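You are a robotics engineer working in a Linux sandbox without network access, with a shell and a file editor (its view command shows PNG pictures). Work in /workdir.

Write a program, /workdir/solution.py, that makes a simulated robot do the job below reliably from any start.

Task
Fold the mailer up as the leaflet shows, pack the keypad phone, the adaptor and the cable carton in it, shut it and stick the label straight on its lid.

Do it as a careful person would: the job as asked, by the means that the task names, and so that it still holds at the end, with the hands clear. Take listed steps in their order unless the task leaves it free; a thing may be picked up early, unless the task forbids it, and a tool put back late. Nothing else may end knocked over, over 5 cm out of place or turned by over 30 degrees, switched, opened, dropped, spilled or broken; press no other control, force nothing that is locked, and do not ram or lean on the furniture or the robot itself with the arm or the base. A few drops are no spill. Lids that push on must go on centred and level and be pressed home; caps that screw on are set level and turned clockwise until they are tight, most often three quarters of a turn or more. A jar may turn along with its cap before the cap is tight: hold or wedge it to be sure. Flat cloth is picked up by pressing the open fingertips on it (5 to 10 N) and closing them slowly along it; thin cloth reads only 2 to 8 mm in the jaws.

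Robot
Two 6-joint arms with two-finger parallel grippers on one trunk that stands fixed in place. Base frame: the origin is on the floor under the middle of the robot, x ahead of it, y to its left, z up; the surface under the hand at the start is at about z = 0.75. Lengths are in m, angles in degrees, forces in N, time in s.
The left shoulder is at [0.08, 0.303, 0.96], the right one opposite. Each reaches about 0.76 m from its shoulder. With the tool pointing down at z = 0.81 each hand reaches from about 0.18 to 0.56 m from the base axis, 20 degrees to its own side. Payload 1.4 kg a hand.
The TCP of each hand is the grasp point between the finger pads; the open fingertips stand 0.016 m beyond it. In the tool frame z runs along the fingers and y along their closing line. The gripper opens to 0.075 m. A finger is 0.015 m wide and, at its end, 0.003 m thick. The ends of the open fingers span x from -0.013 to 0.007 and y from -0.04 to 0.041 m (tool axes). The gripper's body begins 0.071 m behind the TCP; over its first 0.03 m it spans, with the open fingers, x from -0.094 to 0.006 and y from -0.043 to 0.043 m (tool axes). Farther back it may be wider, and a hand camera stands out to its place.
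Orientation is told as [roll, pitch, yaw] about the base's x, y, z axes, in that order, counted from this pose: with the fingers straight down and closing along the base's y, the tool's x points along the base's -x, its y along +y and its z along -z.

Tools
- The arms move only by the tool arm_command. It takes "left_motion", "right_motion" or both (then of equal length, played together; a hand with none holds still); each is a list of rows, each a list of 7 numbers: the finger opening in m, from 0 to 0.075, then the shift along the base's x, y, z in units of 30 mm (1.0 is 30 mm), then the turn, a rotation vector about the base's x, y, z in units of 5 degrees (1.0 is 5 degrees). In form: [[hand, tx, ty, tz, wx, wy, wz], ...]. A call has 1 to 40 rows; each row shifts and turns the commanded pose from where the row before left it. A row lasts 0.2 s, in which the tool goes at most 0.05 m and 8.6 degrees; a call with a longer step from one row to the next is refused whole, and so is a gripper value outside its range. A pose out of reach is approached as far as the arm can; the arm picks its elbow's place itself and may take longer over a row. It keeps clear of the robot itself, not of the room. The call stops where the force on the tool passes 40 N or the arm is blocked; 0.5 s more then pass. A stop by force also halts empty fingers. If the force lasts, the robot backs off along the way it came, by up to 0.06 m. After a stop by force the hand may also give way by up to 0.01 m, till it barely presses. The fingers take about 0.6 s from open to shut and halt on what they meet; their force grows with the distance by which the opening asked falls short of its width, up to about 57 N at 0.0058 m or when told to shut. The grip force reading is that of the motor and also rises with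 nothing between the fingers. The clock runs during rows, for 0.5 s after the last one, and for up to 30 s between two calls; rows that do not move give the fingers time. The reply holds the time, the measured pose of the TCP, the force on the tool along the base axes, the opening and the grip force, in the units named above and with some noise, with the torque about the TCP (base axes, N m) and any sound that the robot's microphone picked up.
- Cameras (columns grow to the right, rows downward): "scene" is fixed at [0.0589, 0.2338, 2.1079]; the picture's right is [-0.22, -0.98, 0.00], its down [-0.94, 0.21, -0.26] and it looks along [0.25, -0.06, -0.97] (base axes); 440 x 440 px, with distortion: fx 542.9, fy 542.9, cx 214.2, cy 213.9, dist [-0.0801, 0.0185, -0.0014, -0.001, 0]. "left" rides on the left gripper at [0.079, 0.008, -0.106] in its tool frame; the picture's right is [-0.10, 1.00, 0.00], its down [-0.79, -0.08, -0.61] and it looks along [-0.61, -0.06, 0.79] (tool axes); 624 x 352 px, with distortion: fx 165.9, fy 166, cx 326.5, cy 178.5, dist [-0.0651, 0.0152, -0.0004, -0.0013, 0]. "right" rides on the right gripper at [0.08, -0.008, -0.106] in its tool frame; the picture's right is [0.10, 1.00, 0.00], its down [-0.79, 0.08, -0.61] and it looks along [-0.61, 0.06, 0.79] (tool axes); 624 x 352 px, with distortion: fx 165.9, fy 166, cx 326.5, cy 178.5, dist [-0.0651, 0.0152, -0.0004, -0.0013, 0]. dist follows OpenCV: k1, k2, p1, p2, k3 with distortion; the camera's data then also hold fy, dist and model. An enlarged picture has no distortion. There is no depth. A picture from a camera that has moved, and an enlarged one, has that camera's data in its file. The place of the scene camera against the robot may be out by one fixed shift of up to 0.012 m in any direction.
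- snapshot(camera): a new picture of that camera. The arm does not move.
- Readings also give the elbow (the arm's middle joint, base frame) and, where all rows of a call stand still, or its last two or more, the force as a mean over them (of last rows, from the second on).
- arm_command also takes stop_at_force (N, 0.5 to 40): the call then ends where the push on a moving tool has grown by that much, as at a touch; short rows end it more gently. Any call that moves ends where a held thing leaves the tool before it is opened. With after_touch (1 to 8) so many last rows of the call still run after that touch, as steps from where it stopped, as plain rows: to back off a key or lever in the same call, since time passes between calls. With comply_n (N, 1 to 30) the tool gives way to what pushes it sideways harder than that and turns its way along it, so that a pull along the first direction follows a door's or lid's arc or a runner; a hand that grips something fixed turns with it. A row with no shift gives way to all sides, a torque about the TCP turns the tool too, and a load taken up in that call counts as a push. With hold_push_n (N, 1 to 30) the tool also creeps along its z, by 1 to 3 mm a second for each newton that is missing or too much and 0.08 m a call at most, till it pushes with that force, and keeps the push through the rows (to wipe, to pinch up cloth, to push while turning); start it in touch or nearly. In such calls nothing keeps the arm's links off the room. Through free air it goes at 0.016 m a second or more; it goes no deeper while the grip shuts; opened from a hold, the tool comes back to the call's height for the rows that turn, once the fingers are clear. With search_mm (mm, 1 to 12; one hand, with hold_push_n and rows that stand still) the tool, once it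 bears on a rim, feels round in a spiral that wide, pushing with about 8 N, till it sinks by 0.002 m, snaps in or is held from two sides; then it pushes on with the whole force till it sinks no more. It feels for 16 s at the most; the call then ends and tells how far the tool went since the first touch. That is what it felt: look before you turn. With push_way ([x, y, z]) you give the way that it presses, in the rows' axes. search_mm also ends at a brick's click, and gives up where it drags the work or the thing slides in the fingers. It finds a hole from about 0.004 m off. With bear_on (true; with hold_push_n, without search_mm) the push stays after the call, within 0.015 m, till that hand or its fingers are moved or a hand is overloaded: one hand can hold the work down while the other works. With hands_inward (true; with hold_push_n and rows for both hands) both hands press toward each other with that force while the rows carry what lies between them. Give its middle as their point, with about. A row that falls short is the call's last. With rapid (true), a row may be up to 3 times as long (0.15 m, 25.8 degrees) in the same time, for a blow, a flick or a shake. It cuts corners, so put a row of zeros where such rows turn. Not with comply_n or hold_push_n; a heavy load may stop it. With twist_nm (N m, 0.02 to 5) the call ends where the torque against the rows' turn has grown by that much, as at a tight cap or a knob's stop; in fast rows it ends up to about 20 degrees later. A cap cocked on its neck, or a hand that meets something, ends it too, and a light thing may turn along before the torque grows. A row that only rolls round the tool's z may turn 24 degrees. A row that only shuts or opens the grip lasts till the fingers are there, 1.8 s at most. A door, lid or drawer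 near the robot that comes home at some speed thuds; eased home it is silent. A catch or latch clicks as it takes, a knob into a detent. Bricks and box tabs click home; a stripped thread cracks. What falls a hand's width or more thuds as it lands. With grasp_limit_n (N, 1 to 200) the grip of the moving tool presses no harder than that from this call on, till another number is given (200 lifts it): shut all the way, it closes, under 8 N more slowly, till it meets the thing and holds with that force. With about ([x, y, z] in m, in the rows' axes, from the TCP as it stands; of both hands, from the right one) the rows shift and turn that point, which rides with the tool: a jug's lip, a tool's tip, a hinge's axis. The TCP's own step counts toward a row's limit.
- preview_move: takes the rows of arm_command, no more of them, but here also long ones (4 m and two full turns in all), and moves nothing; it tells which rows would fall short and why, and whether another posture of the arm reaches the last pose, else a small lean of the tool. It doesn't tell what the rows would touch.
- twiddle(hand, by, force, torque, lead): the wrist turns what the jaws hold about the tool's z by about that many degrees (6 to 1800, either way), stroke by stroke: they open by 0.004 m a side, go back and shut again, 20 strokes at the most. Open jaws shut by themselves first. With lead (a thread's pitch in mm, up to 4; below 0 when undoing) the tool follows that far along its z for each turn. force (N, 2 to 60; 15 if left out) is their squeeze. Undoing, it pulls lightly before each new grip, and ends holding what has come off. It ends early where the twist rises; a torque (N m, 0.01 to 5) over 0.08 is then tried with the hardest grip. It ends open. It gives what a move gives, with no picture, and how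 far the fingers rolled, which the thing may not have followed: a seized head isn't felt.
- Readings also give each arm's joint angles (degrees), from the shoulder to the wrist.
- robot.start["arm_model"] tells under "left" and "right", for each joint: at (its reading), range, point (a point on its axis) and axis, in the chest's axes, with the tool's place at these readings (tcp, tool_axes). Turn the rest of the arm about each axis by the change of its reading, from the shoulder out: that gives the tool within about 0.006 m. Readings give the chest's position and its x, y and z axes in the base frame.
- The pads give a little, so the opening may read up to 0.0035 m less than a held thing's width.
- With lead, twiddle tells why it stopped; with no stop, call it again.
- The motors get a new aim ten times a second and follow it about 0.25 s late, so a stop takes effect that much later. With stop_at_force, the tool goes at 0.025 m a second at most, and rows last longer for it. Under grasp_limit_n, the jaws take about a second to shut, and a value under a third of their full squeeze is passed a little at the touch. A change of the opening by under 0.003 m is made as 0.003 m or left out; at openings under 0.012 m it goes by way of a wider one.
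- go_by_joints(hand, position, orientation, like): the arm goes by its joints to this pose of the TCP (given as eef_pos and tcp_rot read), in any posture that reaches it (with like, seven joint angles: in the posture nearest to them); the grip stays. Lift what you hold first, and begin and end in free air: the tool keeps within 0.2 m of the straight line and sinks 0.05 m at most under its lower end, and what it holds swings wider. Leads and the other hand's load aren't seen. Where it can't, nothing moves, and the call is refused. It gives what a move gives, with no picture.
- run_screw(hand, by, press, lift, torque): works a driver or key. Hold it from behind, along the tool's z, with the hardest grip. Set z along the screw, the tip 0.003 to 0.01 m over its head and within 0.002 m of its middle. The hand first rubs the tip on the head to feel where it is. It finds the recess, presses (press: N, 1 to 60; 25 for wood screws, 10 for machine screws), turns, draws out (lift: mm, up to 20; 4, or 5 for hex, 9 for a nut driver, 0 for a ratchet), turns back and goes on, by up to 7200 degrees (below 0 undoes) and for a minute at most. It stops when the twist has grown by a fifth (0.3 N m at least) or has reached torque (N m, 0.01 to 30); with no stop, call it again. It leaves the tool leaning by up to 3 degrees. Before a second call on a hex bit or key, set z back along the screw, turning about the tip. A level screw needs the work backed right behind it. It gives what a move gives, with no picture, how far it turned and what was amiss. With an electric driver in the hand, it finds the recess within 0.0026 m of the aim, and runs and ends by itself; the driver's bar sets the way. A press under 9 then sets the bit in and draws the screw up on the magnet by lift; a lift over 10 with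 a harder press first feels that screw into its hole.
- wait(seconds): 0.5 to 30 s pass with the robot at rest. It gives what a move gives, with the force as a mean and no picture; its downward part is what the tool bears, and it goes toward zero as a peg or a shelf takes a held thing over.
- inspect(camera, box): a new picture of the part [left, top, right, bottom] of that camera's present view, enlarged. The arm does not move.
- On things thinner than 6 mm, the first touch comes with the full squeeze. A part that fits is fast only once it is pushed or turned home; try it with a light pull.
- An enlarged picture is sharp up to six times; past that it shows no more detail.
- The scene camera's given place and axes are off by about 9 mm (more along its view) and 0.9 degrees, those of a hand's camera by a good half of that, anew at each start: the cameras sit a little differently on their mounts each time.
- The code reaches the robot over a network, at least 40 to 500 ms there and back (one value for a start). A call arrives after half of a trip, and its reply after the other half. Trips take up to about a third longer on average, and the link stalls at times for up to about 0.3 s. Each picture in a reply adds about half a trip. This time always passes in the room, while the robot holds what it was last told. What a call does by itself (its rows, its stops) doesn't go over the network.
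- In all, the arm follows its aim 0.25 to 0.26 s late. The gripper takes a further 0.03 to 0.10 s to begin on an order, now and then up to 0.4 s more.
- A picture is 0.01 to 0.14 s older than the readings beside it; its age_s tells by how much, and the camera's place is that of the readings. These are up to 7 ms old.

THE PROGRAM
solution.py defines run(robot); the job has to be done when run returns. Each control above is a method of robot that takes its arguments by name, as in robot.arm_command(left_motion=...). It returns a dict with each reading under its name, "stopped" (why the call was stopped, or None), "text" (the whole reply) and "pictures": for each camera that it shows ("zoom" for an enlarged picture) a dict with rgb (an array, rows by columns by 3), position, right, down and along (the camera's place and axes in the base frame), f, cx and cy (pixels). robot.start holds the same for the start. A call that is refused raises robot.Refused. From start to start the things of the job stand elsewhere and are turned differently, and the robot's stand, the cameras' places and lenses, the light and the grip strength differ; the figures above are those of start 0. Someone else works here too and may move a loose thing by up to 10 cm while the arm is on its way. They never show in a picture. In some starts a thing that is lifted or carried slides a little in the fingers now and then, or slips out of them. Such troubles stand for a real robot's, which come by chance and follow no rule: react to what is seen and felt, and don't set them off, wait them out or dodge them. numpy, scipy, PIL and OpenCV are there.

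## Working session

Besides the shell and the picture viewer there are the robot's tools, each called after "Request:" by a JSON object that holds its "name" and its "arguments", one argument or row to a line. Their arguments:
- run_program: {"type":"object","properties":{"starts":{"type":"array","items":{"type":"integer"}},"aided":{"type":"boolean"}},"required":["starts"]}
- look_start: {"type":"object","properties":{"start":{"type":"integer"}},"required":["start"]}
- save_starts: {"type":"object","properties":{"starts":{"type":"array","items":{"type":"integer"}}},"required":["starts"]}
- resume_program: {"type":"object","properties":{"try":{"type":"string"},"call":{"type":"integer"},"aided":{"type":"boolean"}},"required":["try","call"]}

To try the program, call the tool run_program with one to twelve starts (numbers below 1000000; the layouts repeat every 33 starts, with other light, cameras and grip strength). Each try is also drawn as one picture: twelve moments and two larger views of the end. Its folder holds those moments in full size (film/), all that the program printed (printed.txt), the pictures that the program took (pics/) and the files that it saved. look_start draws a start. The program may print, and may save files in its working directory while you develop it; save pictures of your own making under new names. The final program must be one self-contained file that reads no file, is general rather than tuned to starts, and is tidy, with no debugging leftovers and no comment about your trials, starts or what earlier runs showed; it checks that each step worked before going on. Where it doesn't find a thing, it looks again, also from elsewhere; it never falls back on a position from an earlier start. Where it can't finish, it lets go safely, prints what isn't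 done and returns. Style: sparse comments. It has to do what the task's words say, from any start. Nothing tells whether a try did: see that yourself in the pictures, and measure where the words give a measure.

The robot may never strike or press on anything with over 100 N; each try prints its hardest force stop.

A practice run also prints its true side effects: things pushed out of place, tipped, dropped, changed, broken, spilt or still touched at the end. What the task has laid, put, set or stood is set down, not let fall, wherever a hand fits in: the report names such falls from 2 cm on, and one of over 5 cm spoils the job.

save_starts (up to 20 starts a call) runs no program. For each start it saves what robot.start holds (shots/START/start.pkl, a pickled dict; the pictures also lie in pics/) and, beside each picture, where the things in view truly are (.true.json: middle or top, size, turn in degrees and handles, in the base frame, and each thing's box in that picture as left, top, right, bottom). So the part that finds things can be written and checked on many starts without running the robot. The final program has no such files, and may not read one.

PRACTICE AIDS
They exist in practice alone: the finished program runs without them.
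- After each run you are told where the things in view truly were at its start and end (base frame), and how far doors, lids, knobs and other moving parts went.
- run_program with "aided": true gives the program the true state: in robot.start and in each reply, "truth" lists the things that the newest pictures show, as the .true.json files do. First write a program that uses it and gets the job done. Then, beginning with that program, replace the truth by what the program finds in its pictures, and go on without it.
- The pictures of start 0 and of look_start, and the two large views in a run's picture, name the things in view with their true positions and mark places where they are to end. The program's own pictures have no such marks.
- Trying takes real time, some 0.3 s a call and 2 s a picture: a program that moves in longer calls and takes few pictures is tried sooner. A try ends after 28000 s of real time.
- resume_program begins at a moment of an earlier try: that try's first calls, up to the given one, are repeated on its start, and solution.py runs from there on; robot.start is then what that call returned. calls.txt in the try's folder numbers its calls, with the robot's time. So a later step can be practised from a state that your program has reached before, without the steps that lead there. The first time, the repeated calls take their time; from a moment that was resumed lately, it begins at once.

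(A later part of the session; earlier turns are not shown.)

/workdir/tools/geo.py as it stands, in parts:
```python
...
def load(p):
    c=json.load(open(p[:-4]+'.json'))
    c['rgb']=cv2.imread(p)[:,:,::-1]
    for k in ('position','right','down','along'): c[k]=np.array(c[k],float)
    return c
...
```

```bash
cd /workdir && cat src/c_map.py src/c_room.py dev.py; cat exp.py
```

```text
def corners_of(u0, u1, v0, v1, z=0.0):
    return np.array([(u0, v0, z), (u1, v0, z), (u1, v1, z), (u0, v1, z)])


def oblong(length, width, grow=0.0):
    return -length / 2 - grow, length / 2 + grow, -width / 2 - grow, width / 2 + grow


def ramp(a, low, high):
    return np.clip((a - low) / (high - low), 0, 1).astype(np.float32)


class Map:
    """A picture laid out flat at some height over the bench, with its colours sorted."""

    def __init__(self, view, centre, radius, cell, z=0.0):
        steps = cell * np.arange(-int(radius / cell), int(radius / cell) + 1)
        self.x, self.y = np.meshgrid(centre[0] + steps, centre[1] + steps, indexing="ij")
        px = view.project(np.dstack([self.x, self.y, np.full_like(self.x, BENCH + z)]))
        hue = view.sample(view.hue, px)
        self.cell, self.seen = cell, view.shows(px)
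        self.light = view.sample(view.log, px)[..., 1]
        self.warm = ramp(hue[..., 1] - hue[..., 0], 0.26, 0.44) * self.seen
        self.green = ramp(np.minimum(hue[..., 0], hue.sum(2)), 0.06, 0.16) * self.seen
        self.red = cv2.blur(hue[..., 0] + 0.48 * hue[..., 1], (3, 3)) < -0.035
        self.wood = (hue[..., 1] - hue[..., 0] > 0.56) & self.seen
        self.plain = (1 - self.warm) * (1 - self.green) * self.seen
        self.white = self.plain * ramp(self.light, -0.05, 0.15)
        self.dark = self.plain * ramp(self.light, -0.15, -0.4)

    def cells(self, P):
        return (np.asarray(P)[..., :2] - (self.x[0, 0], self.y[0, 0])) / self.cell

    def painted(self, *polygons):
        mask = np.zeros(self.x.shape, np.uint8)
        for corners in polygons:
            cv2.fillPoly(mask, [np.round(self.cells(corners)[:, ::-1] * 8).astype(np.int32)], 1, shift=3)
        return mask > 0

    def mean(self, layer, frame, box):
        return layer[self.painted(frame.out(corners_of(*box)))].mean()

    def match(self, parts, yaws):
        """The frame in which these (layer, box, box to leave out) fit best, and their mean fit."""
        n = int(max(np.hypot(*corners_of(*box)[:, :2].T).max() for _, box, _ in parts) / self.cell) + 1
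        grid, best = self.cell * np.moveaxis(np.mgrid[-n:n + 1, -n:n + 1], 0, 2), (-1.0,)
        for yaw in yaws:
            u, v = np.moveaxis(grid @ rz(yaw)[:2, :2], 2, 0)

            def inside(u0, u1, v0, v1):
                return ramp(np.min([u - u0, u1 - u, v - v0, v1 - v], 0), -self.cell / 2, self.cell / 2)

            score = 0
            for layer, box, hole in parts:
                kernel = inside(*box) - (inside(*hole) if hole else 0)
                score += cv2.filter2D(layer.astype(np.float32), -1, kernel / kernel.sum(), borderType=cv2.BORDER_CONSTANT)
            peak = np.unravel_index(score.argmax(), score.shape)
            best = max(best, (score[peak] / len(parts), self.x[peak], self.y[peak], yaw))
        return best[0], Frame(*best[1:])


class Thing:
    """One of the things to pack: its body's size, its colour, and how far pins stand out at one end."""

    def __init__(self, name, length, width, height, colour, pins=0.0):
        self.name, self.length, self.width, self.height, self.colour, self.pins = name, length, width, height, colour, pins
        self.frame = None

    def box(self, grow=0.0):
        u0, u1, v0, v1 = oblong(self.length, self.width, grow)
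        return u0, u1 + self.pins, v0, v1

    def fingers(self):
        return oblong(0.04, self.width + 0.044)

    def match(self, top, yaws):
        body = oblong(self.length, self.width)
        return top.match([(getattr(top, self.colour), body, None), (top.warm, oblong(self.length, self.width, 0.014), body)], yaws)

    def search(self, view, centre, radius):
        return self.match(Map(view, centre, radius, 0.004, self.height / 2), range(-90, 90, 10))

    def refine(self, view, rough):
        top = Map(view, rough.o, 0.09, 0.0015, self.height / 2)
        score, frame = self.match(top, rough.yaw + np.arange(-12, 13, 2))
        ends = [Frame(*frame.o[:2], frame.yaw + turn) for turn in (0, 180)]
        beyond = (self.length / 2 + 0.008, self.length / 2 + 0.018, -0.013, 0.013)
        return score, min(ends, key=lambda f: top.mean(top.warm, f, beyond))


def things_to_pack():
    return [Thing("keypad phone", 0.108, 0.047, 0.017, "plain"), Thing("adaptor", 0.052, 0.038, 0.023, "white", 0.02),
            Thing("cable carton", 0.064, 0.042, 0.018, "green")]


LABEL = (0.064, 0.09)
FEEDER_HEIGHT = 0.075
FEEDER = (-0.032, 0.112, -0.061, 0.061)


def search_label(view, centre, radius):
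    """The white label with its dark feeder behind it."""
    top, sheet = Map(view, centre, radius, 0.004, FEEDER_HEIGHT), oblong(*LABEL)
    paper = cv2.morphologyEx(top.white, cv2.MORPH_CLOSE, np.ones((3, 3), np.uint8))
    return top.match([(paper, sheet, None), (top.dark, (0.036, 0.1, -0.055, 0.055), None),
                      (1 - paper, oblong(*LABEL, 0.012), sheet)], range(-90, 91, 6))


def fit_label(view, frame, z, spread, reaches):
    """Fits the label's edges; gives its frame, its height, and the share of its edges that was found."""
    corners = corners_of(*oblong(*LABEL))
    s = np.linspace(0.06, 0.94, 16)[:, None]
    edge = np.concatenate([a + s * (b - a) for a, b in zip(corners, np.roll(corners, -1, 0))])
    way = np.repeat(np.roll(corners, -1, 0) - corners, len(s), 0) / 100
    whiteness = view.log[..., 2]

    def shown(x, P=edge):
        return view.project(frame.out(P @ expm(x[3:]).T + x[:3] + (0, 0, z)))

    x = np.zeros(6)
    for reach in reaches:
        px = shown(x)
        normal = (shown(x, edge + way) - px)[:, ::-1] * (-1, 1)
        normal *= np.sign(((px - px.mean(0)) * normal).sum(1))[:, None] / np.linalg.norm(normal, axis=1)[:, None]
        steps = np.arange(-reach - 2, reach + 2.1, 0.5)
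        line = np.exp(view.sample(whiteness, px[:, None] + normal[:, None] * steps[:, None]))
        paper = np.percentile(line[:, :len(steps) // 2], 85)
        drop = (np.minimum(line[:, :-8], paper) - line[:, 8:]) / paper
        strong = (drop > 0.6 * drop.max(1, keepdims=True)) & (drop > 0.15)
        last = drop.shape[1] - 1 - strong[:, ::-1].argmax(1)
        near = strong & (np.arange(drop.shape[1]) > last[:, None] - 10)
        found = near.any(1)
        offset = (near * drop) @ steps[4:-4] / np.maximum((near * drop).sum(1), 1e-6)
        seen = px + normal * offset[:, None]

        def misses(x):
            return np.r_[((shown(x) - seen) * normal).sum(1) * found, 2 * x / spread]

        x = least_squares(misses, x, x_scale=spread, loss="cauchy", f_scale=max(1.0, reach / 6)).x
    share = (found & (abs(misses(x)[:-6]) < 1.5)).mean()
    return Frame(*frame.out(x[:3])[:2], frame.yaw + np.degrees(x[5])), z + x[2], share


BLANK = ((-0.117, 0.117, -0.142, 0.142), (-0.056, 0.056, -0.231, 0.231), (0.117, 0.278, -0.08, 0.08),
         (0.125, 0.21, -0.139, 0.139))
MIDDLE = vec(0.05, 0, 0)


def outline_points(boxes, spacing=0.012):
    rings = [corners_of(*box)[:, :2] for box in boxes]
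    return np.concatenate([np.linspace(a, b, int(np.linalg.norm(b - a) / spacing) + 1, False)
                           for ring in rings for a, b in zip(ring, np.roll(ring, -1, 0))])


class Stage:
    """A part of the work: where the arms can do it, and the room that it takes on the bench and above.

    Each row of reach holds a heading and the least and most x and y; front must stay on the bench.
    """

    def __init__(self, reach, best, low, tall, front):
        self.low, self.tall, self.front = low, tall, front
        reach, frames = np.array(reach, float), []
        for yaw in np.arange(reach[0, 0], reach[-1, 0] + 1, 5):
            x0, x1, y0, y1 = (np.interp(yaw, reach[:, 0], column) for column in reach.T[1:])
            frames += [(x, y, yaw) for x in np.arange(np.ceil(x0 * 200), x1 * 200 + 0.1) / 200
                       for y in np.arange(np.ceil(y0 * 100), y1 * 100 + 0.1) / 100]
        self.frames = np.array(frames)
        self.unease = (((self.frames - best) / (0.06, 0.12, 30)) ** 2).sum(1)


STAGES = {
    "flat": Stage(((0, 0.385, 0.415, -0.01, 0.05), (10, 0.375, 0.43, -0.03, 0.09), (20, 0.355, 0.41, -0.01, 0.09)), (0.405, 0.02, 3),
                  BLANK + ((-0.165, -0.11, -0.08, 0.1), (0.15, 0.2, 0.1, 0.165), (0.06, 0.115, 0.2, 0.235)),
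                  ((-0.03, 0.09, -0.255, -0.2), (0, 0.25, 0.14, 0.295)), (-0.062, 0.09)),
    "ears": Stage(((0, 0.385, 0.43, -0.04, 0.05), (10, 0.4, 0.44, -0.04, 0.11)), (0.41, 0.02, 3),
                  (BLANK[1], (-0.125, 0.095, -0.15, 0.175)),
                  ((-0.14, 0.05, -0.295, 0.295), (0.05, 0.085, -0.23, 0.23), (0.085, 0.185, 0.1, 0.29)), (-0.056, 0.05)),
    "left": Stage(((-5, 0.38, 0.44, -0.09, 0.1), (0, 0.37, 0.44, -0.09, 0.12), (10, 0.38, 0.44, -0.09, 0.12)), (0.41, 0.02, 0),
                  (BLANK[1], (-0.06, 0.06, 0.2, 0.255), (-0.135, -0.1, 0.295, 0.325)), ((-0.16, 0.055, 0.2, 0.365),), (-0.056, 0.05)),
    "right": Stage(((0, 0.385, 0.44, -0.06, 0.18), (10, 0.39, 0.44, -0.06, 0.18)), (0.41, 0.02, 0),
                   ((-0.06, 0.06, -0.255, 0.13),), ((-0.16, 0.055, -0.375, -0.2),), (-0.056, 0.05)),
}


class Room:
    """The distances from what stands on the bench, and the plans that keep the work clear of it."""

    def __init__(self, view, mailer, things, label):
        top = self.top = Map(view, (0.5, 0.04), 0.6, 0.005)
        blank = top.painted(*mailer.polygons().values())
        across = ~blank & (abs(top.y - 0.05) < 0.35)
        share = (top.wood & across).sum(1) / across.sum(1)
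        self.edge = top.x[(share < 0.35) & (top.x[:, 0] < 0.4), 0].max() + 0.003
        known = top.painted(*(t.frame.out(corners_of(*t.box(0.015))) for t in things))
        known |= cv2.dilate(blank.astype(np.uint8), np.ones((5, 5), np.uint8)) > 0
        clutter = (~top.wood & ~known & (top.x > self.edge + 0.012)).astype(np.uint8)
        _, labels, stats, _ = cv2.connectedComponentsWithStats(clutter)
        clutter &= stats[labels, cv2.CC_STAT_AREA] > 12
        feeder = top.painted(label.out(corners_of(*FEEDER)))
        self.tall = self.distances((cv2.morphologyEx(clutter, cv2.MORPH_OPEN, np.ones((6, 6), np.uint8)) > 0) | feeder)
        plinths = top.red & (self.tall < 0.035) & (self.distances(feeder) > 0.05) & ~known
        self.low = self.distances((clutter > 0) | feeder | plinths)

    def distances(self, mask):
        return ((distance_transform_edt(~mask) - distance_transform_edt(mask)) * self.top.cell).astype(np.float32)

    def around(self, *things):
        return self.distances(self.top.painted(*(t.frame.out(corners_of(*t.box())) for t in things)))

    @staticmethod
    def spread(frames, points):
        c, s = cos(frames[:, 2:]), sin(frames[:, 2:])
        u, v = np.atleast_2d(points).T
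        return np.dstack([frames[:, :1] + c * u - s * v, frames[:, 1:2] + s * u + c * v])

    def gap(self, field, frames, boxes):
        """For each frame, how near these boxes come to what the field measures."""
        i, j = np.moveaxis(self.top.cells(self.spread(frames, outline_points(boxes))).astype(np.float32), 2, 0)
        return cv2.remap(field, j, i, cv2.INTER_LINEAR, borderMode=cv2.BORDER_REPLICATE).min(1)

    def crowding(self, field, frames, boxes, margin=0.022):
        return (np.maximum(margin - self.gap(field, frames, boxes), 0) / 0.012) ** 2

    def covering(self, field, frames, boxes, thing):
        inside = np.zeros(len(frames), bool)
        d = thing.frame.o[:2] - frames[:, :2]
        c, s = cos(frames[:, 2]), sin(frames[:, 2])
        u, v = c * d[:, 0] + s * d[:, 1], c * d[:, 1] - s * d[:, 0]
        for u0, u1, v0, v1 in boxes:
            inside |= (u0 < u) & (u < u1) & (v0 < v) & (v < v1)
        return inside | (self.gap(field, frames, boxes) < 0.014)

    def plan(self, start, things):
        """A frame for each stage, a way for the blank to the first, and the things that must give way."""
        fields, own, hits = [self.around(t) for t in things], [], []
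        for stage in STAGES.values():
            over = self.edge - self.spread(stage.frames, stage.front)[:, 0, 0]
            own.append(stage.unease + (np.maximum(over, 0) / 0.008) ** 2 + self.crowding(self.low, stage.frames, stage.low)
                       + self.crowding(self.tall, stage.frames, stage.tall))
            hits.append(np.array([self.covering(f, stage.frames, stage.low, t) for f, t in zip(fields, things)]))
        lattice = Lattice(self, start, fields, things)
        best = (np.inf,)
        for stay in map(np.array, itertools.product((1, 0), repeat=len(things))):
            costs = [c + 30 * stay @ h for c, h in zip(own, hits)]
            for k, stage in reversed(list(enumerate(STAGES.values()))[:-1]):
                costs[k] = costs[k] + (self.carrying(stage.frames, list(STAGES.values())[k + 1].frames) + costs[k + 1]).min(1)
            frames, cost = [], costs[0].min() + 2.5 * (1 - stay).sum()
            for stage, c in zip(STAGES.values(), costs):
                frames.append(stage.frames[(c + (self.carrying(frames[-1][None], stage.frames)[0] if frames else 0)).argmin()])
            effort, way = lattice.way(frames[0], stay)
            if cost + effort < best[0]:
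                best = cost + effort, dict(zip(STAGES, frames)), way, [t for t, s in zip(things, stay) if not s]
        return best

    def needed(self, frames, way):
        """The distance from the part of the bench that this plan needs."""
        rings = [Frame(*f).out(corners_of(*box)) for f in way for box in BLANK]
        rings += [Frame(*f).out(corners_of(*box)) for name, f in frames.items() for box in STAGES[name].low]
        return self.distances(self.top.painted(*rings))

    def spots(self, thing, needed, others):
        """Places for a thing, the best first: clear of the work, with room for the fingers."""
        frames = np.moveaxis(np.mgrid[0.22:0.68:0.01, 0.04:0.5:0.01, -90:90:15], 0, 3).reshape(-1, 3)
        frames = frames[self.gap(np.minimum(needed, self.low), frames, [(0, 0.002, 0, 0.002)]) > 0.02]
        body, fingers = [oblong(thing.length + 2 * thing.pins, thing.width)], [thing.fingers()]
        near = np.minimum(self.around(*others), self.low)
        over = self.edge + 0.015 - self.spread(frames, outline_points(body))[..., 0].min(1)
        cost = (self.crowding(needed, frames, body, 0.025) + self.crowding(near, frames, body + fingers, 0.018)
                + self.crowding(self.tall, frames, [(-0.13, 0.06, -0.06, 0.06)], 0.01) + (np.maximum(over, 0) / 0.01) ** 2
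                + (((frames - (0.45, 0.3, -10)) / (0.3, 0.4, 150)) ** 2).sum(1))
        for other in others:
            cost += self.crowding(self.distances(self.top.painted(other.frame.out(corners_of(*other.fingers())))), frames, body, 0.012)
        return [(cost[k], Frame(*frames[k])) for k in cost.argsort()[:400]]

    @staticmethod
    def carrying(a, b):
        far = np.linalg.norm((a[:, None] - b) / (0.2, 0.3, 40), axis=2)
        return far + 0.3 * (far > 1e-6)


class Lattice:
    """The places and headings through which the flat blank can be slid."""

    STEP = vec(0.01, 0.015, 7.5)

    def __init__(self, room, start, fields, things):
        self.origin = vec(*start.out(MIDDLE)[:2], start.yaw)
        low = np.minimum(np.ceil(((max(0.33, room.edge + 0.07), -0.15) - self.origin[:2]) / self.STEP[:2]), 0)
        high = np.maximum(np.floor(((0.54, 0.18) - self.origin[:2]) / self.STEP[:2]), 0)
        cells = np.moveaxis(np.mgrid[low[0]:high[0] + 1, low[1]:high[1] + 1, -28:29], 0, 3).reshape(-1, 3)
        self.middles = self.origin + cells * self.STEP
        self.frames = np.c_[room.spread(self.middles, -MIDDLE[:2])[:, 0], self.middles[:, 2]]
        self.crowding = np.concatenate([room.crowding(room.low, f, BLANK, 0.018) for f in np.array_split(self.frames, 4)])
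        self.hits = np.array([np.concatenate([room.covering(field, f, BLANK, t) for f in np.array_split(self.frames, 4)])
                              for field, t in zip(fields, things)])
        self.first = abs(cells).sum(1).argmin()
        self.hits &= abs(cells).max(1) > 1
        self.pairs = cKDTree(cells).query_pairs(1.8, output_type="ndarray").T
        self.lengths = np.linalg.norm((cells[self.pairs[0]] - cells[self.pairs[1]]) * self.STEP * (1, 1, 0.002), axis=1)

    def way(self, goal, stay):
        toll = 1 + 3 * self.crowding + 300 * stay @ self.hits
        graph = csr_matrix((self.lengths * toll[self.pairs].mean(0), self.pairs), (len(toll),) * 2)
        effort, before = dijkstra(graph, False, self.first, True)
        off = self.frames - goal
        off[:, 2] = wrap(off[:, 2])
        node = (effort + 1000 * np.linalg.norm(off * (1, 1, 0.002), axis=1)).argmin()
        way, total = [self.frames[node] - off[node]], effort[node]
        while before[node] >= 0:
            node = before[node]
            way.append(self.frames[node])
        return 4 * total, np.array(way[::-1])


# ---------------- development only ----------------
import base64, pickle, zlib, traceback
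np.set_printoptions(precision=3, suppress=True, linewidth=200)


Top = Job
while Top.__subclasses__(): Top = Top.__subclasses__()[0]


def freeze(o):
    if isinstance(o, Job): return ('@', 'Job', freeze(vars(o)))
    if isinstance(o, Spy): return ('@spy',)
    if isinstance(o, dict): return {k: freeze(v) for k, v in o.items() if k not in ('pictures', 'truth', 'text')}
    if isinstance(o, list): return [freeze(v) for v in o]
    if type(o).__name__ in ('Rig', 'Arm', 'Pose', 'Frame', 'Eyes', 'View', 'Mailer', 'Job', 'Thing'):
        d = {k: v for k, v in vars(o).items() if not (type(o).__name__ == 'Eyes' and k == 'rig') and k not in ('log', 'hue')}
        if 'rgb' in d: d['rgb'] = None
        return ('@', type(o).__name__, freeze(d))
    return o


def thaw(o, spy):
    if isinstance(o, tuple) and len(o) and isinstance(o[0], str) and o[0] == '@spy': return spy
    if isinstance(o, tuple) and len(o) and isinstance(o[0], str) and o[0] == '@':
        x = object.__new__(Top if o[1] == "Job" else globals()[o[1]]); vars(x).update(thaw(o[2], spy))
        if o[1] == 'Pose' and 'push' in vars(x): x.load = np.r_[x.push, cross(TIP * x.R[:, 2], x.push)]
        return x
    if isinstance(o, dict): return {k: thaw(v, spy) for k, v in o.items()}
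    if isinstance(o, list): return [thaw(v, spy) for v in o]
    return o


class Spy:
    def __init__(s, robot):
        s.r = robot; s.start = robot.start; s.Refused = robot.Refused; s.n = 0; s.parts = {}; s.seen = []; s.note(robot.start)
        s.job = None; s.fmax = 0

    def note(s, r):
        for t in r.get('truth') or []: s.parts[t['name']] = t
        if r.get('truth'): s.seen = [t['name'] for t in r['truth']]

    def __getattr__(s, name):
        f = getattr(s.r, name)

        def call(**k):
            r = f(**k); s.n += 1; s.note(r)
            if r['stopped']: print('  [%d] STOP' % s.n, r['stopped'][:70])
            for l in r['text'].split('\n'):
                if name == 'arm_command' and l.strip() and not l.startswith(('clock', 'left_', 'right_', 'chest', 'left joints', 'right joints', 'stops so far', 'stopped in')): print('  [%d] >>' % s.n, l[:220])
            return r
        return call


SPY = None
ONLY = []


def ckpt(name):
    pickle.dump((SPY.n, freeze(SPY.job), SPY.parts), open('ck_%s.pkl' % name, 'wb')); print('== ckpt', name, 'call', SPY.n)


def say(tag='', *hands):
    s, j = SPY, SPY.job
    f = j.mailer.frame; out = '%d %s' % (s.n, tag)
    for h in hands:
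        a = j.rig.arm[h]
        out += ' %s%s F%s w%.0f' % (h[0].upper(), np.round(f.into(a.actual.point()) * 1000).astype(int), np.round(a.force @ f.R).astype(int), a.reading.w * 1000) + (' g%.0f' % j.rig.reply[h + '_grasp_force'] if j.rig.reply[h + '_grasp_force'] > 2 and a.reading.w > .001 else '')
    if 'mailer' in s.parts:
        m = s.parts['mailer']
        out += ' m%s %.0f' % (np.round(f.into(m['centre']) * 1000).astype(int), wrap(m['yaw'] + 90 - f.yaw)) + (' t%.0f' % m['tilt'] if m['tilt'] else '')
        out += ' ' + ' '.join('%s=%.0f' % (''.join(x[0] for x in n.split()[1:]) + ('g' if 'wing' in n else ''), s.parts[n]['now']) for n in sorted(s.seen) if 'now' in s.parts[n] and abs(s.parts[n]['now']) > 1.4 and (not ONLY or any(o in n for o in ONLY)))
    print(out.replace('[ ', '[').replace('[ ', '[').replace('   ', ' ').replace('  ', ' '))


def zoom(c=(0, 0, 0.03), r=0.17):
    return SPY.job.eyes.overview(SPY.job.mailer.frame.out(c), r)


def begin(robot):
    global SPY
    SPY = Spy(robot)
    if STATE:
        SPY.n, frozen, parts = pickle.loads(zlib.decompress(base64.b64decode(STATE)))
        SPY.parts = parts | SPY.parts
        SPY.job = thaw(frozen, SPY); SPY.job.eyes.rig = SPY.job.rig; SPY.job.arm = SPY.job.rig.arm
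    else:
        SPY.job = Top(SPY)
    return SPY.job


def cheat(gauge=(0.010, -0.002)):
    m = SPY.parts['mailer']; j = SPY.job
    j.mailer = Mailer(Frame(m['centre'][0] - gauge[0], m['centre'][1] - gauge[1], wrap(m['yaw'] + 90)), j.mailer.folds)


import sys
QUIET = [False]
_move = Rig.move


def _logged(self, *a, **k):
    ok = _move(self, *a, **k)
    f = sys._getframe(1)
    while f.f_code.co_name in ('nudge', '<lambda>', 'go'): f = f.f_back
    if not QUIET[0] and f.f_code.co_name not in ('park', 'calibrate'):
        say('%s+%d' % (f.f_code.co_name[:9], f.f_lineno - f.f_code.co_firstlineno), *[h for h in HANDS if h in k])
    return ok


Rig.move = _logged


_track = Job.track


def _tracked(self, *a, **k):
    r = _track(self, *a, **k); f = self.frame
    print('   track', np.round(f.o[:2] * 1000), '%.1f' % f.yaw, {n: round(self.mailer.folds[n]) for n in a}, np.round(r, 2)); say('seen')
    return r


Job.track = _tracked
def run(robot):
    j=begin(robot); QUIET[0]=1; D={}
    def shot(name,camera,box=None):
        r=SPY.inspect(camera=camera,box=[int(b) for b in box]) if box is not None else SPY.snapshot(camera=camera)
        D[name]=dict(pic=r['pictures']['zoom' if box is not None else camera],truth=r.get('truth'),reply=j.rig.reply and {k:v for k,v in j.rig.reply.items() if k not in('pictures','truth')})
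    j.park(*HANDS); j.park(*HANDS)
    shot('scene','scene')
    for n,c,r in (('over',(.45,0),.45),('left',(.48,.28),.28),('right',(.5,-.27),.22),('mid',(.5,0),.33)): shot(n,'scene',j.eyes.scene_box(vec(*c,BENCH),r))
    l=SPY.parts['label']; L=Frame(*l['centre'][:2],wrap(l['yaw']+90))
    j.rig.move(.04,7.5,right=j.on_label(L,FEEDER+.1,.03,.04,-.01))
    j.rig.move(.02,right=j.on_label(L,FEEDER+.045,.03,.035,-.01))
    shot('label','right',(236,60,436,220)); shot('labelfull','right')
    D['parts']=SPY.parts; D['start']={k:v for k,v in robot.start.items()}
    pickle.dump(D,open('data.pkl','wb'))
```

```bash
cd /workdir && cat tools/t_room.py tools/data.py tools/opt.py tools/env.py tools/dry.py
```

```text
exec(open('/workdir/tools/data.py').read())
def setup(d):
    tone=View(d['start']['pictures']['scene']).tone(); V=lambda k:View(d[k]['pic'],tone)
    v=V('scene'); o=V('over'); sc,m=search_blank(o)
    x,_,share=fit_outline(lambda x:([o],m.varied(x)),vec(.02,.02,.1),(6,4,3)); m=m.varied(x)
    T=things_to_pack(); out='%.2f %.2f'%(sc,share)
    for t in T:
        s0,f=t.search(v,vec(.48,.1),.5); s,t.frame=t.refine(v,f); out+=' %.2f'%s0
    s,L=search_label(v,vec(.5,-.1),.5); out+=' L%.2f'%s
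    return v,m,T,L,out
def draw(v,room,m,T,frames,way,moved,k,extra=()):
    t=room.top; px=v.project(np.dstack([t.x,t.y,t.x*0+BENCH])); im=v.sample(v.rgb,px)[...,::-1].copy()
    im[room.low<0]=im[room.low<0]//2+np.uint8((100,0,0)); im[room.tall<0]=im[room.tall<0]//2+np.uint8((0,0,100)); im[t.x<room.edge]//=3
    im=cv2.resize(im,None,fx=3,fy=3); P=lambda Q:np.round(t.cells(Q)[:,::-1]*3+1).astype(np.int32)
    for (n,f),c in zip(frames.items(),((255,0,255),(0,255,255),(0,255,0),(255,255,0))):
        for b in STAGES[n].low: cv2.polylines(im,[P(Frame(*f).out(corners_of(*b)))],1,c)
    cv2.polylines(im,[P(np.array([Frame(*f).out(MIDDLE) for f in way]))],0,(255,255,255),2)
    for x in moved: cv2.polylines(im,[P(x.frame.out(corners_of(*x.box())))],1,(0,0,255),2)
    for x,f in extra: cv2.polylines(im,[P(f.out(corners_of(*x.box())))],1,(255,255,255),2)
    im=im[::-1,::-1][140:590,60:660].copy(); cv2.putText(im,k,(5,20),0,.7,(0,255,255),2); return im
if sys.argv[0]=='t_room.py':
  ims=[]
  for k,d in DATA.items():
    v,m,T,L,out=setup(d); t0=time.time(); room=Room(v,m,T,L); c,frames,way,moved=room.plan(m.frame,T)
    print(k,out,'edge %.3f cost %.1f'%(room.edge,c),*['(%.3f %.2f %d)'%tuple(f) for f in frames.values()],[t.name[:3] for t in moved],len(way),'gap %.0f'%(1000*room.gap(room.low,way,BLANK)[1:].min()),'%.1fs'%(time.time()-t0))
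    need=room.needed(frames,way); ex=[]; old=[copy.copy(t) for t in moved]
    for t in moved:
        c,f=room.spots(t,need,[o for o in T if o is not t])[0]; t.frame=f; ex.append((t,f)); print('      ',t.name,'%.1f'%c,f.o[:2],f.yaw)
    ims.append(draw(v,room,m,T,frames,way,old,k,ex))
  tile(ims,3)
exec(open('/workdir/tools/opt.py').read())
DATA={f.split('start')[1].split('/')[0]:pickle.load(open(f,'rb')) for f in sorted(glob.glob('/workdir/runs/079_*/data.pkl'))}
def tile(ims,cols,name='a'):
    ims=list(ims)
    while len(ims)%cols: ims.append(ims[0]*0)
    cv2.imwrite(f'/workdir/view/{name}.png',np.vstack([np.hstack(ims[i:i+cols]) for i in range(0,len(ims),cols)]))
exec(open('/workdir/tools/chk.py').read())
from scipy.spatial import ConvexHull
import functools, itertools
HULL={n:ConvexHull(Mailer.outline(n)[:,:2]).equations for n in Mailer.PANELS}
@functools.lru_cache(None)
def hp(w):
    P,t=hand_points(w); return P,t=='tip',np.isin(t,('tip','fin'))
def short(name): return ''.join(x[0] for x in name.split()[:-1])+name.split()[-1]
def capsule(a,b,r):
    ax=unit(b-a); e=unit(cross(ax,vec(.3,.5,.81))); f=cross(ax,e); n=int(np.linalg.norm(b-a)/.012)+2
    return [a+(b-a)*s+k*r*(cos(t)*e+sin(t)*f) for s in np.linspace(0,1,n) for t in range(0,360,30) for k in ((1,.5) if s in (0,1) else (1,))]
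def arm_points(hand,q):
    _,_,J,pts=ARMS[hand].forward(q); ax=J[3:].T
    return np.array(capsule(pts[4]-.005*ax[4],pts[4]+.058*ax[4],.036)+capsule(pts[3]-.042*ax[3],pts[3]+.042*ax[3],.035)+capsule(pts[3],pts[4],.03)+capsule(pts[2],pts[3],.04))
def whole(hand,pose,q=None):
    return np.r_[world(pose)[0],arm_points(hand,ik(hand,pose,q)[0])]
def apart2(l,r):
    from scipy.spatial import cKDTree
    return int(1000*cKDTree(whole('left',l)).query(whole('right',r))[0].min())
def gaps(pose,mailer,things=True,arm=None):
    """name -> (tip, finger, rest) clearance in mm; negative = passes through"""
    P,tip,fin=hp(round(pose.w,3)); P=P@pose.R.T+pose.p; out={}
    if arm is not None:
        A=arm_points(*arm); P=np.r_[P,A]; tip=np.r_[tip,np.zeros(len(A),bool)]; fin=np.r_[fin,np.zeros(len(A),bool)]
    def note(n,d): out[n]=(d[tip].min()*1e3,d[fin&~tip].min()*1e3,d[~fin].min()*1e3)
    note('bench',P[:,2]-BENCH)
    if things:
        Q=mailer.frame.into(P); note('THINGS',np.where((Q[:,1]>np.where(abs(Q[:,0])<.06,.235,.15))|(Q[:,0]>.28),Q[:,2]-.024,1.)); note('FEEDER',np.maximum(Q[:,2]-.077,np.minimum(Q[:,1]+.25,np.maximum(Q[:,1]+.165,.088-Q[:,0]))))
    for name,(R,tt) in (mailer._pl if hasattr(mailer,'_pl') else mailer.__dict__.setdefault('_pl',mailer.placements())).items():
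        Q=(P-tt)@R; e=(Q[:,:2]@HULL[name][:,:2].T+HULL[name][:,2]).max(1); z=Q[:,2]-.0015; dz=abs(z)-.0015
        d=np.where(e>0,np.hypot(e,np.maximum(dz,0)),dz)
        inside=(e<0)&(dz<.02)
        if inside.any() and z[inside].min()<0<z[inside].max() and d.min()<.003:
            side=1 if z[inside].max()>-z[inside].min() else -1
            d=np.where(inside&(z*side<0),-np.minimum(abs(z)+.0015,-e),d)
        note(short(name),d)
    return out
def reach(hand,poses):
    q=None;worst=0;Q=[]
    for p in poses:
        q,miss=ik(hand,p,q);worst=max(worst,miss);Q.append(np.degrees(q))
    return worst,np.array(Q)
def show(hand,poses,mailers,tags=None,limit=8):
    q=None
    for k,(p,m) in enumerate(zip(poses,mailers)):
        q,miss=ik(hand,p,q)
        print(tags[k] if tags is not None else k,np.round(np.degrees(q)).astype(int),'MISS %.0f'%(miss*1000) if miss>.001 else '','DECK %.0f'%(deck(p)*1000) if deck(p)<0.005 else '',
              ' '.join('%s:%s'%(n,'/'.join('%.0f'%x if x<limit else '' for x in g)) for n,g in gaps(p,m,arm=(hand,q)).items() if min(g)<limit))

TRAY={'front':89,'back':88}
for h in HANDS: TRAY|={f'{h} outer':90,f'{h} top':84,f'{h} inner':96,f'{h} front ear':90,f'{h} back ear':90}
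def tray(x=.41,y=.05,yaw=0,**k):
    j=job(x,y,yaw); j.mailer.folds|=TRAY|{a.replace('_',' '):b for a,b in k.items()}; return j
def MM(j,**k): return Mailer(j.frame,j.mailer.folds|{a.replace('_',' '):b for a,b in k.items()})
import sys,pickle,time,glob; sys.path.insert(0,'/workdir/tools')
exec(''.join(open(f).read() for f in sorted(glob.glob('/workdir/src/*.py'))))
np.set_printoptions(precision=3,suppress=True,linewidth=200)
START=pickle.load(open('/workdir/shots/22/start.pkl','rb'))
exec(open('/workdir/tools/opt.py').read())
class _S: parts={"mailer back wall":{"now":0}}
SPY=_S()
LOG=[]; TAG=['']
def fake_move(self, step=0.02, turn=6.0, rest=0, options=None, **paths):
    for h,p in paths.items():
        p=list(p) if isinstance(p,(list,tuple)) else [p]
        a=self.arm[h]
        for pose in p:
            n=max(1,int(np.linalg.norm(pose.p-a.aim.p)/.05))
            for i in range(n-1): a.q,_=a.inverse(a.aim.towards(pose,(i+1)/n),a.q)
            for _ in range(2):
                q,miss=a.inverse(pose,a.q); a.q=q
                if miss<.001: break
            a.aim=pose; a.reading=pose
            LOG.append((TAG[0],h,pose,q,miss))
    self.reply=dict(self.reply,left_grasp_force=20,right_grasp_force=20,stopped=None)
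    return True
def fake_follow(self,hand,poses,*a,**k): return fake_move(self,**{hand:poses})
Rig.move=fake_move; Rig.follow=fake_follow
def mk(x,y,yaw,folds):
    j=job(x,y,yaw); j.mailer.folds|=folds
    for a in j.arm.values(): a.errors=a.errors*0
    j.park(*HANDS); del LOG[:]; return j
UPF={'front':86,'back':84}
def hold_ears(j,h): j.take_ears(h)
STEPS={
 'pry':({},lambda j:j.pry_front()),
 'crack':({},lambda j:(j.crack_back(),j.raise_back())),
 'lears':({'front':50,'back':82},lambda j:(j.take_front('right'),j.fold_ear('left','back',True),j.fold_ear('left','front'),j.stand_back(),j.clamp_ears('left'),j.release('right'))),
 'rears':(UPF,lambda j:(j.take_ears('left'),j.fold_ear('right','back'),j.fold_ear('right','front'),j.take_ears('right'))),
 'lroll':(UPF,lambda j:(j.take_ears('right'),j.raise_side('left'),j.roll_side('left'))),
 'rroll':(UPF,lambda j:(j.take_ears('left'),j.raise_side('right'),j.roll_side('right'),j.release('right'),j.release('left'))),
 'shut':(TRAY,lambda j:(j.hold_front('left'),j.fold_tuck(),j.fold_wing('right'),j.park('right'),j.release('left',.026),j.park('left'),j.hold_front('right'),j.fold_wing('left'),j.park('left'),j.release('right',.026),j.park('right'),j.shut_lid(),j.press_lid())),
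}
def rate(name,x,y,yaw):
    folds,f=STEPS[name]; j=mk(x,y,yaw,folds); f(j)
    L=[l for l in LOG if l[2].p[2]<.955 or abs(l[2].p[1])<.46]
    miss=max(l[4] for l in L); dk=min(deck(l[2]) for l in L if l[2].p[2]<.9)
    marg=min(np.degrees(min((l[3]-j.arm[l[1]].limits[:,0]).min(),(j.arm[l[1]].limits[:,1]-l[3]).min())) for l in L)
    return miss*1000,dk*1000,marg
if sys.argv[0]=='dry.py':
    for name in sys.argv[1:]:
        print('=====',name,'(miss/deck/jointmargin)',flush=True)
        for yaw in (-20,-10,0,10,20,30):
            print('yaw',yaw,' y:',*['%9d'%y for y in (-90,-60,-30,0,30,60,90,120)])
            for x in (.34,.36,.38,.40,.42,.44,.46):
                out=[]
                for y in (-.09,-.06,-.03,0,.03,.06,.09,.12):
                    m,d,g=rate(name,x,y,yaw); out.append('%9s'%(('M%.0f'%m if m>1.5 else '')+('D%.0f'%d if d<0 else '') or 'ok%.0f'%g))
                print('   x=%.2f '%x,*out,flush=True)
```

```bash
cd /workdir
cat tools/chk.py | head -60; python3 - <<'P'
import json,glob
for s in range(33):
    T={}
    for f in glob.glob(f'/workdir/shots/{s}/pics/*.true.json'):
        d=json.load(open(f)); d=d if isinstance(d,list) else d.get('things',d)
        for t in d: T[t['name']]=t
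    if s==0: print(list(T)); 
    print(s,*['%s %.2f %.2f %4d |'%(n[:3],*T[n]['centre'][:2],(T[n]['yaw']+90+180)%360-180) for n in T if any(k in n for k in('phone','adaptor','carton'))])
P
```

```text
exec(open('/workdir/tools/env.py').read())
ARMS={h:Arm(h,START) for h in HANDS}
for a in ARMS.values(): a.errors=a.errors*0
def hand_points(w):
    P=[];tag=[]
    zs=np.array([.016,-.009,-.023,-.034,-.04,-.05,-.06]);xl=[-.005,-.028,-.042,-.055,-.062,-.085,-.085];th=[.003,.009,.013,.017,.02,.026,.028]
    for s in (1,-1):
        for z in np.arange(.016,-.061,-.004):
            x0=np.interp(-z,-zs,xl);t=np.interp(-z,-zs,th)
            for x in np.linspace(x0,.006,max(3,int((.006-x0)/.005))):
                for y in (0,t): P.append((x,s*(w/2+y),z));tag.append('tip' if z>.009 else 'fin')
    for z in (-.06,-.072,-.083):
        for x in np.linspace(-.094,.006,11):
            for y in np.linspace(-.045,.045,10): P.append((x,y,z));tag.append('body')
    for z in np.arange(-.09,-.2,-.015):
        for a in range(0,360,30): P.append((-.044+.03*cos(a),.03*sin(a),z));tag.append('motor')
    for x in np.linspace(0,.1,8):
        for y in (-.02,0,.02):
            for z in (-.098,-.135): P.append((x,y,z));tag.append('cam')
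    return np.array(P),np.array(tag)
def world(pose):
    P,t=hand_points(pose.w);return P@pose.R.T+pose.p,t
def clearance(pose,mailer,limit=.012):
    P,t=world(pose);out={}
    def note(name,d):
        for grp in ('tip','fin','rest'):
            m=(t==grp) if grp!='rest' else ~np.isin(t,('tip','fin'))
            i=np.flatnonzero(m)[d[m].argmin()]
            if d[i]<limit: out[name+':'+t[i]]=int(round(d[i]*1000))
    note('bench',P[:,2]-BENCH)
    if mailer is not None:
        Q=mailer.frame.into(P); outside=(Q[:,1]>np.where(abs(Q[:,0])<.06,.235,.15))|(Q[:,0]>.28)
        note('THINGS',np.where(outside,Q[:,2]-.024,1.))
    if mailer is not None:
      for name,(R,tt) in mailer.placements().items():
        Q=(P-tt)@R;poly=(Mailer.outline(name)[:,:2]*1000).astype(np.float32);dz=abs(Q[:,2]-.0015)-.0015
        d=np.full(len(P),1.)
        for i in np.flatnonzero(dz<limit):
            e=max(0,-cv2.pointPolygonTest(poly,(float(Q[i,0]*1000),float(Q[i,1]*1000)),True))/1000
            d[i]=np.hypot(e,max(dz[i],0)) if e else dz[i]
        note(''.join(x[0] for x in name.split()[:-1])+name.split()[-1],d)
    return out
def ik(hand,pose,q=None):
    a=ARMS[hand];q=a.q if q is None else q
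    for _ in range(4):
        q,miss=a.inverse(pose,q)
        if miss<.001:break
    return q,miss
def deck(pose):
    return min(pose.point(.096,0,-.12)[0]-.17,pose.point(-.02,0,-.06)[0]-.215)
def report(hand,poses,mailers=None,tags=None,limit=.008):
    q=None
    for k,p in enumerate(poses):
        q,miss=ik(hand,p,q);m=mailers[k] if isinstance(mailers,list) else mailers
        print(tags[k] if tags is not None else k,np.round(np.degrees(q)).astype(int),'MISS %.0f'%(miss*1000) if miss>.001 else '','DECK %.0f'%(deck(p)*1000) if deck(p)<0.005 else '',' '.join('%s=%d'%x for x in clearance(p,m,limit).items()))
def apart(a,b):
    from scipy.spatial import cKDTree
    return int(1000*cKDTree(world(a)[0]).query(world(b)[0])[0].min())
class FakeRobot: start=START
def job(x=.41,y=0,yaw=0,**folds):
['mailer', 'keypad phone', 'mailer inside', 'adaptor', 'cable carton', 'label', 'mailer right front ear', 'mailer left front ear', 'mailer right outer wall', 'mailer front wall', 'mailer right wall top', 'mailer left inner wall', 'mailer right inner wall', 'mailer left wall top', 'mailer left outer wall', 'green lead']
0 key 0.33 0.45  -83 | ada 0.43 0.42  -29 | cab 0.59 0.31 -162 |
1 key 0.35 0.32  110 | ada 0.52 0.24  129 | cab 0.47 0.35   60 |
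2 key 0.38 0.14 -159 | ada 0.49 0.23 -139 | cab 0.72 0.10   31 |
3 key 0.42 0.32 -169 | ada 0.71 0.20  -58 | cab 0.56 0.26   78 |
4 key 0.24 0.25 -115 | ada 0.48 0.22  104 | cab 0.36 0.30   28 |
5 key 0.23 0.32   87 | ada 0.34 0.37   90 | cab 0.52 0.25   89 |
6 key 0.43 0.33 -157 | ada 0.66 0.24  -19 | cab 0.54 0.27  -33 |
7 key 0.38 0.41  -55 | ada 0.55 0.34 -110 | cab 0.56 0.44 -150 |
8 key 0.41 0.26   25 | ada 0.63 0.25 -114 | cab 0.73 0.13  -76 |
9 key 0.43 0.34  -56 | ada 0.56 0.27  -42 | cab 0.54 0.17 -165 |
10 key 0.33 0.17   79 | ada 0.51 0.20   93 | cab 0.42 0.20   85 |
11 key 0.41 0.28   15 | ada 0.62 0.29 -154 | cab 0.51 0.37  118 |
12 key 0.39 0.27  167 | ada 0.56 0.21 -123 | cab 0.63 0.23   87 |
13 key 0.35 0.36 -139 | ada 0.56 0.26  169 | cab 0.63 0.17   10 |
14 key 0.32 0.42 -130 | ada 0.55 0.33  -29 | cab 0.45 0.35   -2 |
15 key 0.38 0.42   82 | ada 0.67 0.33  166 | cab 0.48 0.44   35 |
16 key 0.43 0.32   22 | ada 0.69 0.18   71 | cab 0.55 0.24   27 |
17 key 0.41 0.39  111 | ada 0.43 0.25 -104 | cab 0.59 0.38  -37 |
18 key 0.41 0.23  118 | ada 0.66 0.09  -33 | cab 0.62 0.19  170 |
19 key 0.29 0.13   78 | ada 0.59 0.19  108 | cab 0.40 0.26  120 |
20 key 0.45 0.37   27 | ada 0.60 0.23   11 | cab 0.66 0.34    6 |
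21 key 0.43 0.21  -55 | ada 0.55 0.13 -177 | cab 0.54 0.21 -108 |
22 key 0.41 0.30 -105 | ada 0.56 0.20    6 | cab 0.68 0.13 -104 |
23 key 0.30 0.30  -95 | ada 0.49 0.35   51 | cab 0.59 0.18  142 |
24 key 0.56 0.33 -174 | ada 0.67 0.33 -108 | cab 0.41 0.42 -104 |
25 key 0.53 0.16   92 | ada 0.30 0.26 -140 | cab 0.41 0.30 -162 |
26 key 0.45 0.28   61 | ada 0.55 0.20 -119 | cab 0.65 0.29 -133 |
27 key 0.29 0.31   12 | ada 0.40 0.31  124 | cab 0.45 0.20   11 |
28 key 0.38 0.30 -109 | ada 0.51 0.39  -24 | cab 0.63 0.28 -147 |
29 key 0.31 0.38  154 | ada 0.49 0.31   88 | cab 0.64 0.32   -2 |
30 key 0.40 0.30  131 | ada 0.52 0.32   -6 | cab 0.57 0.16   70 |
31 key 0.34 0.40   21 | ada 0.46 0.40  110 | cab 0.52 0.30 -168 |
32 key 0.37 0.38 -160 | ada 0.51 0.47  -20 | cab 0.57 0.36  103 |
```

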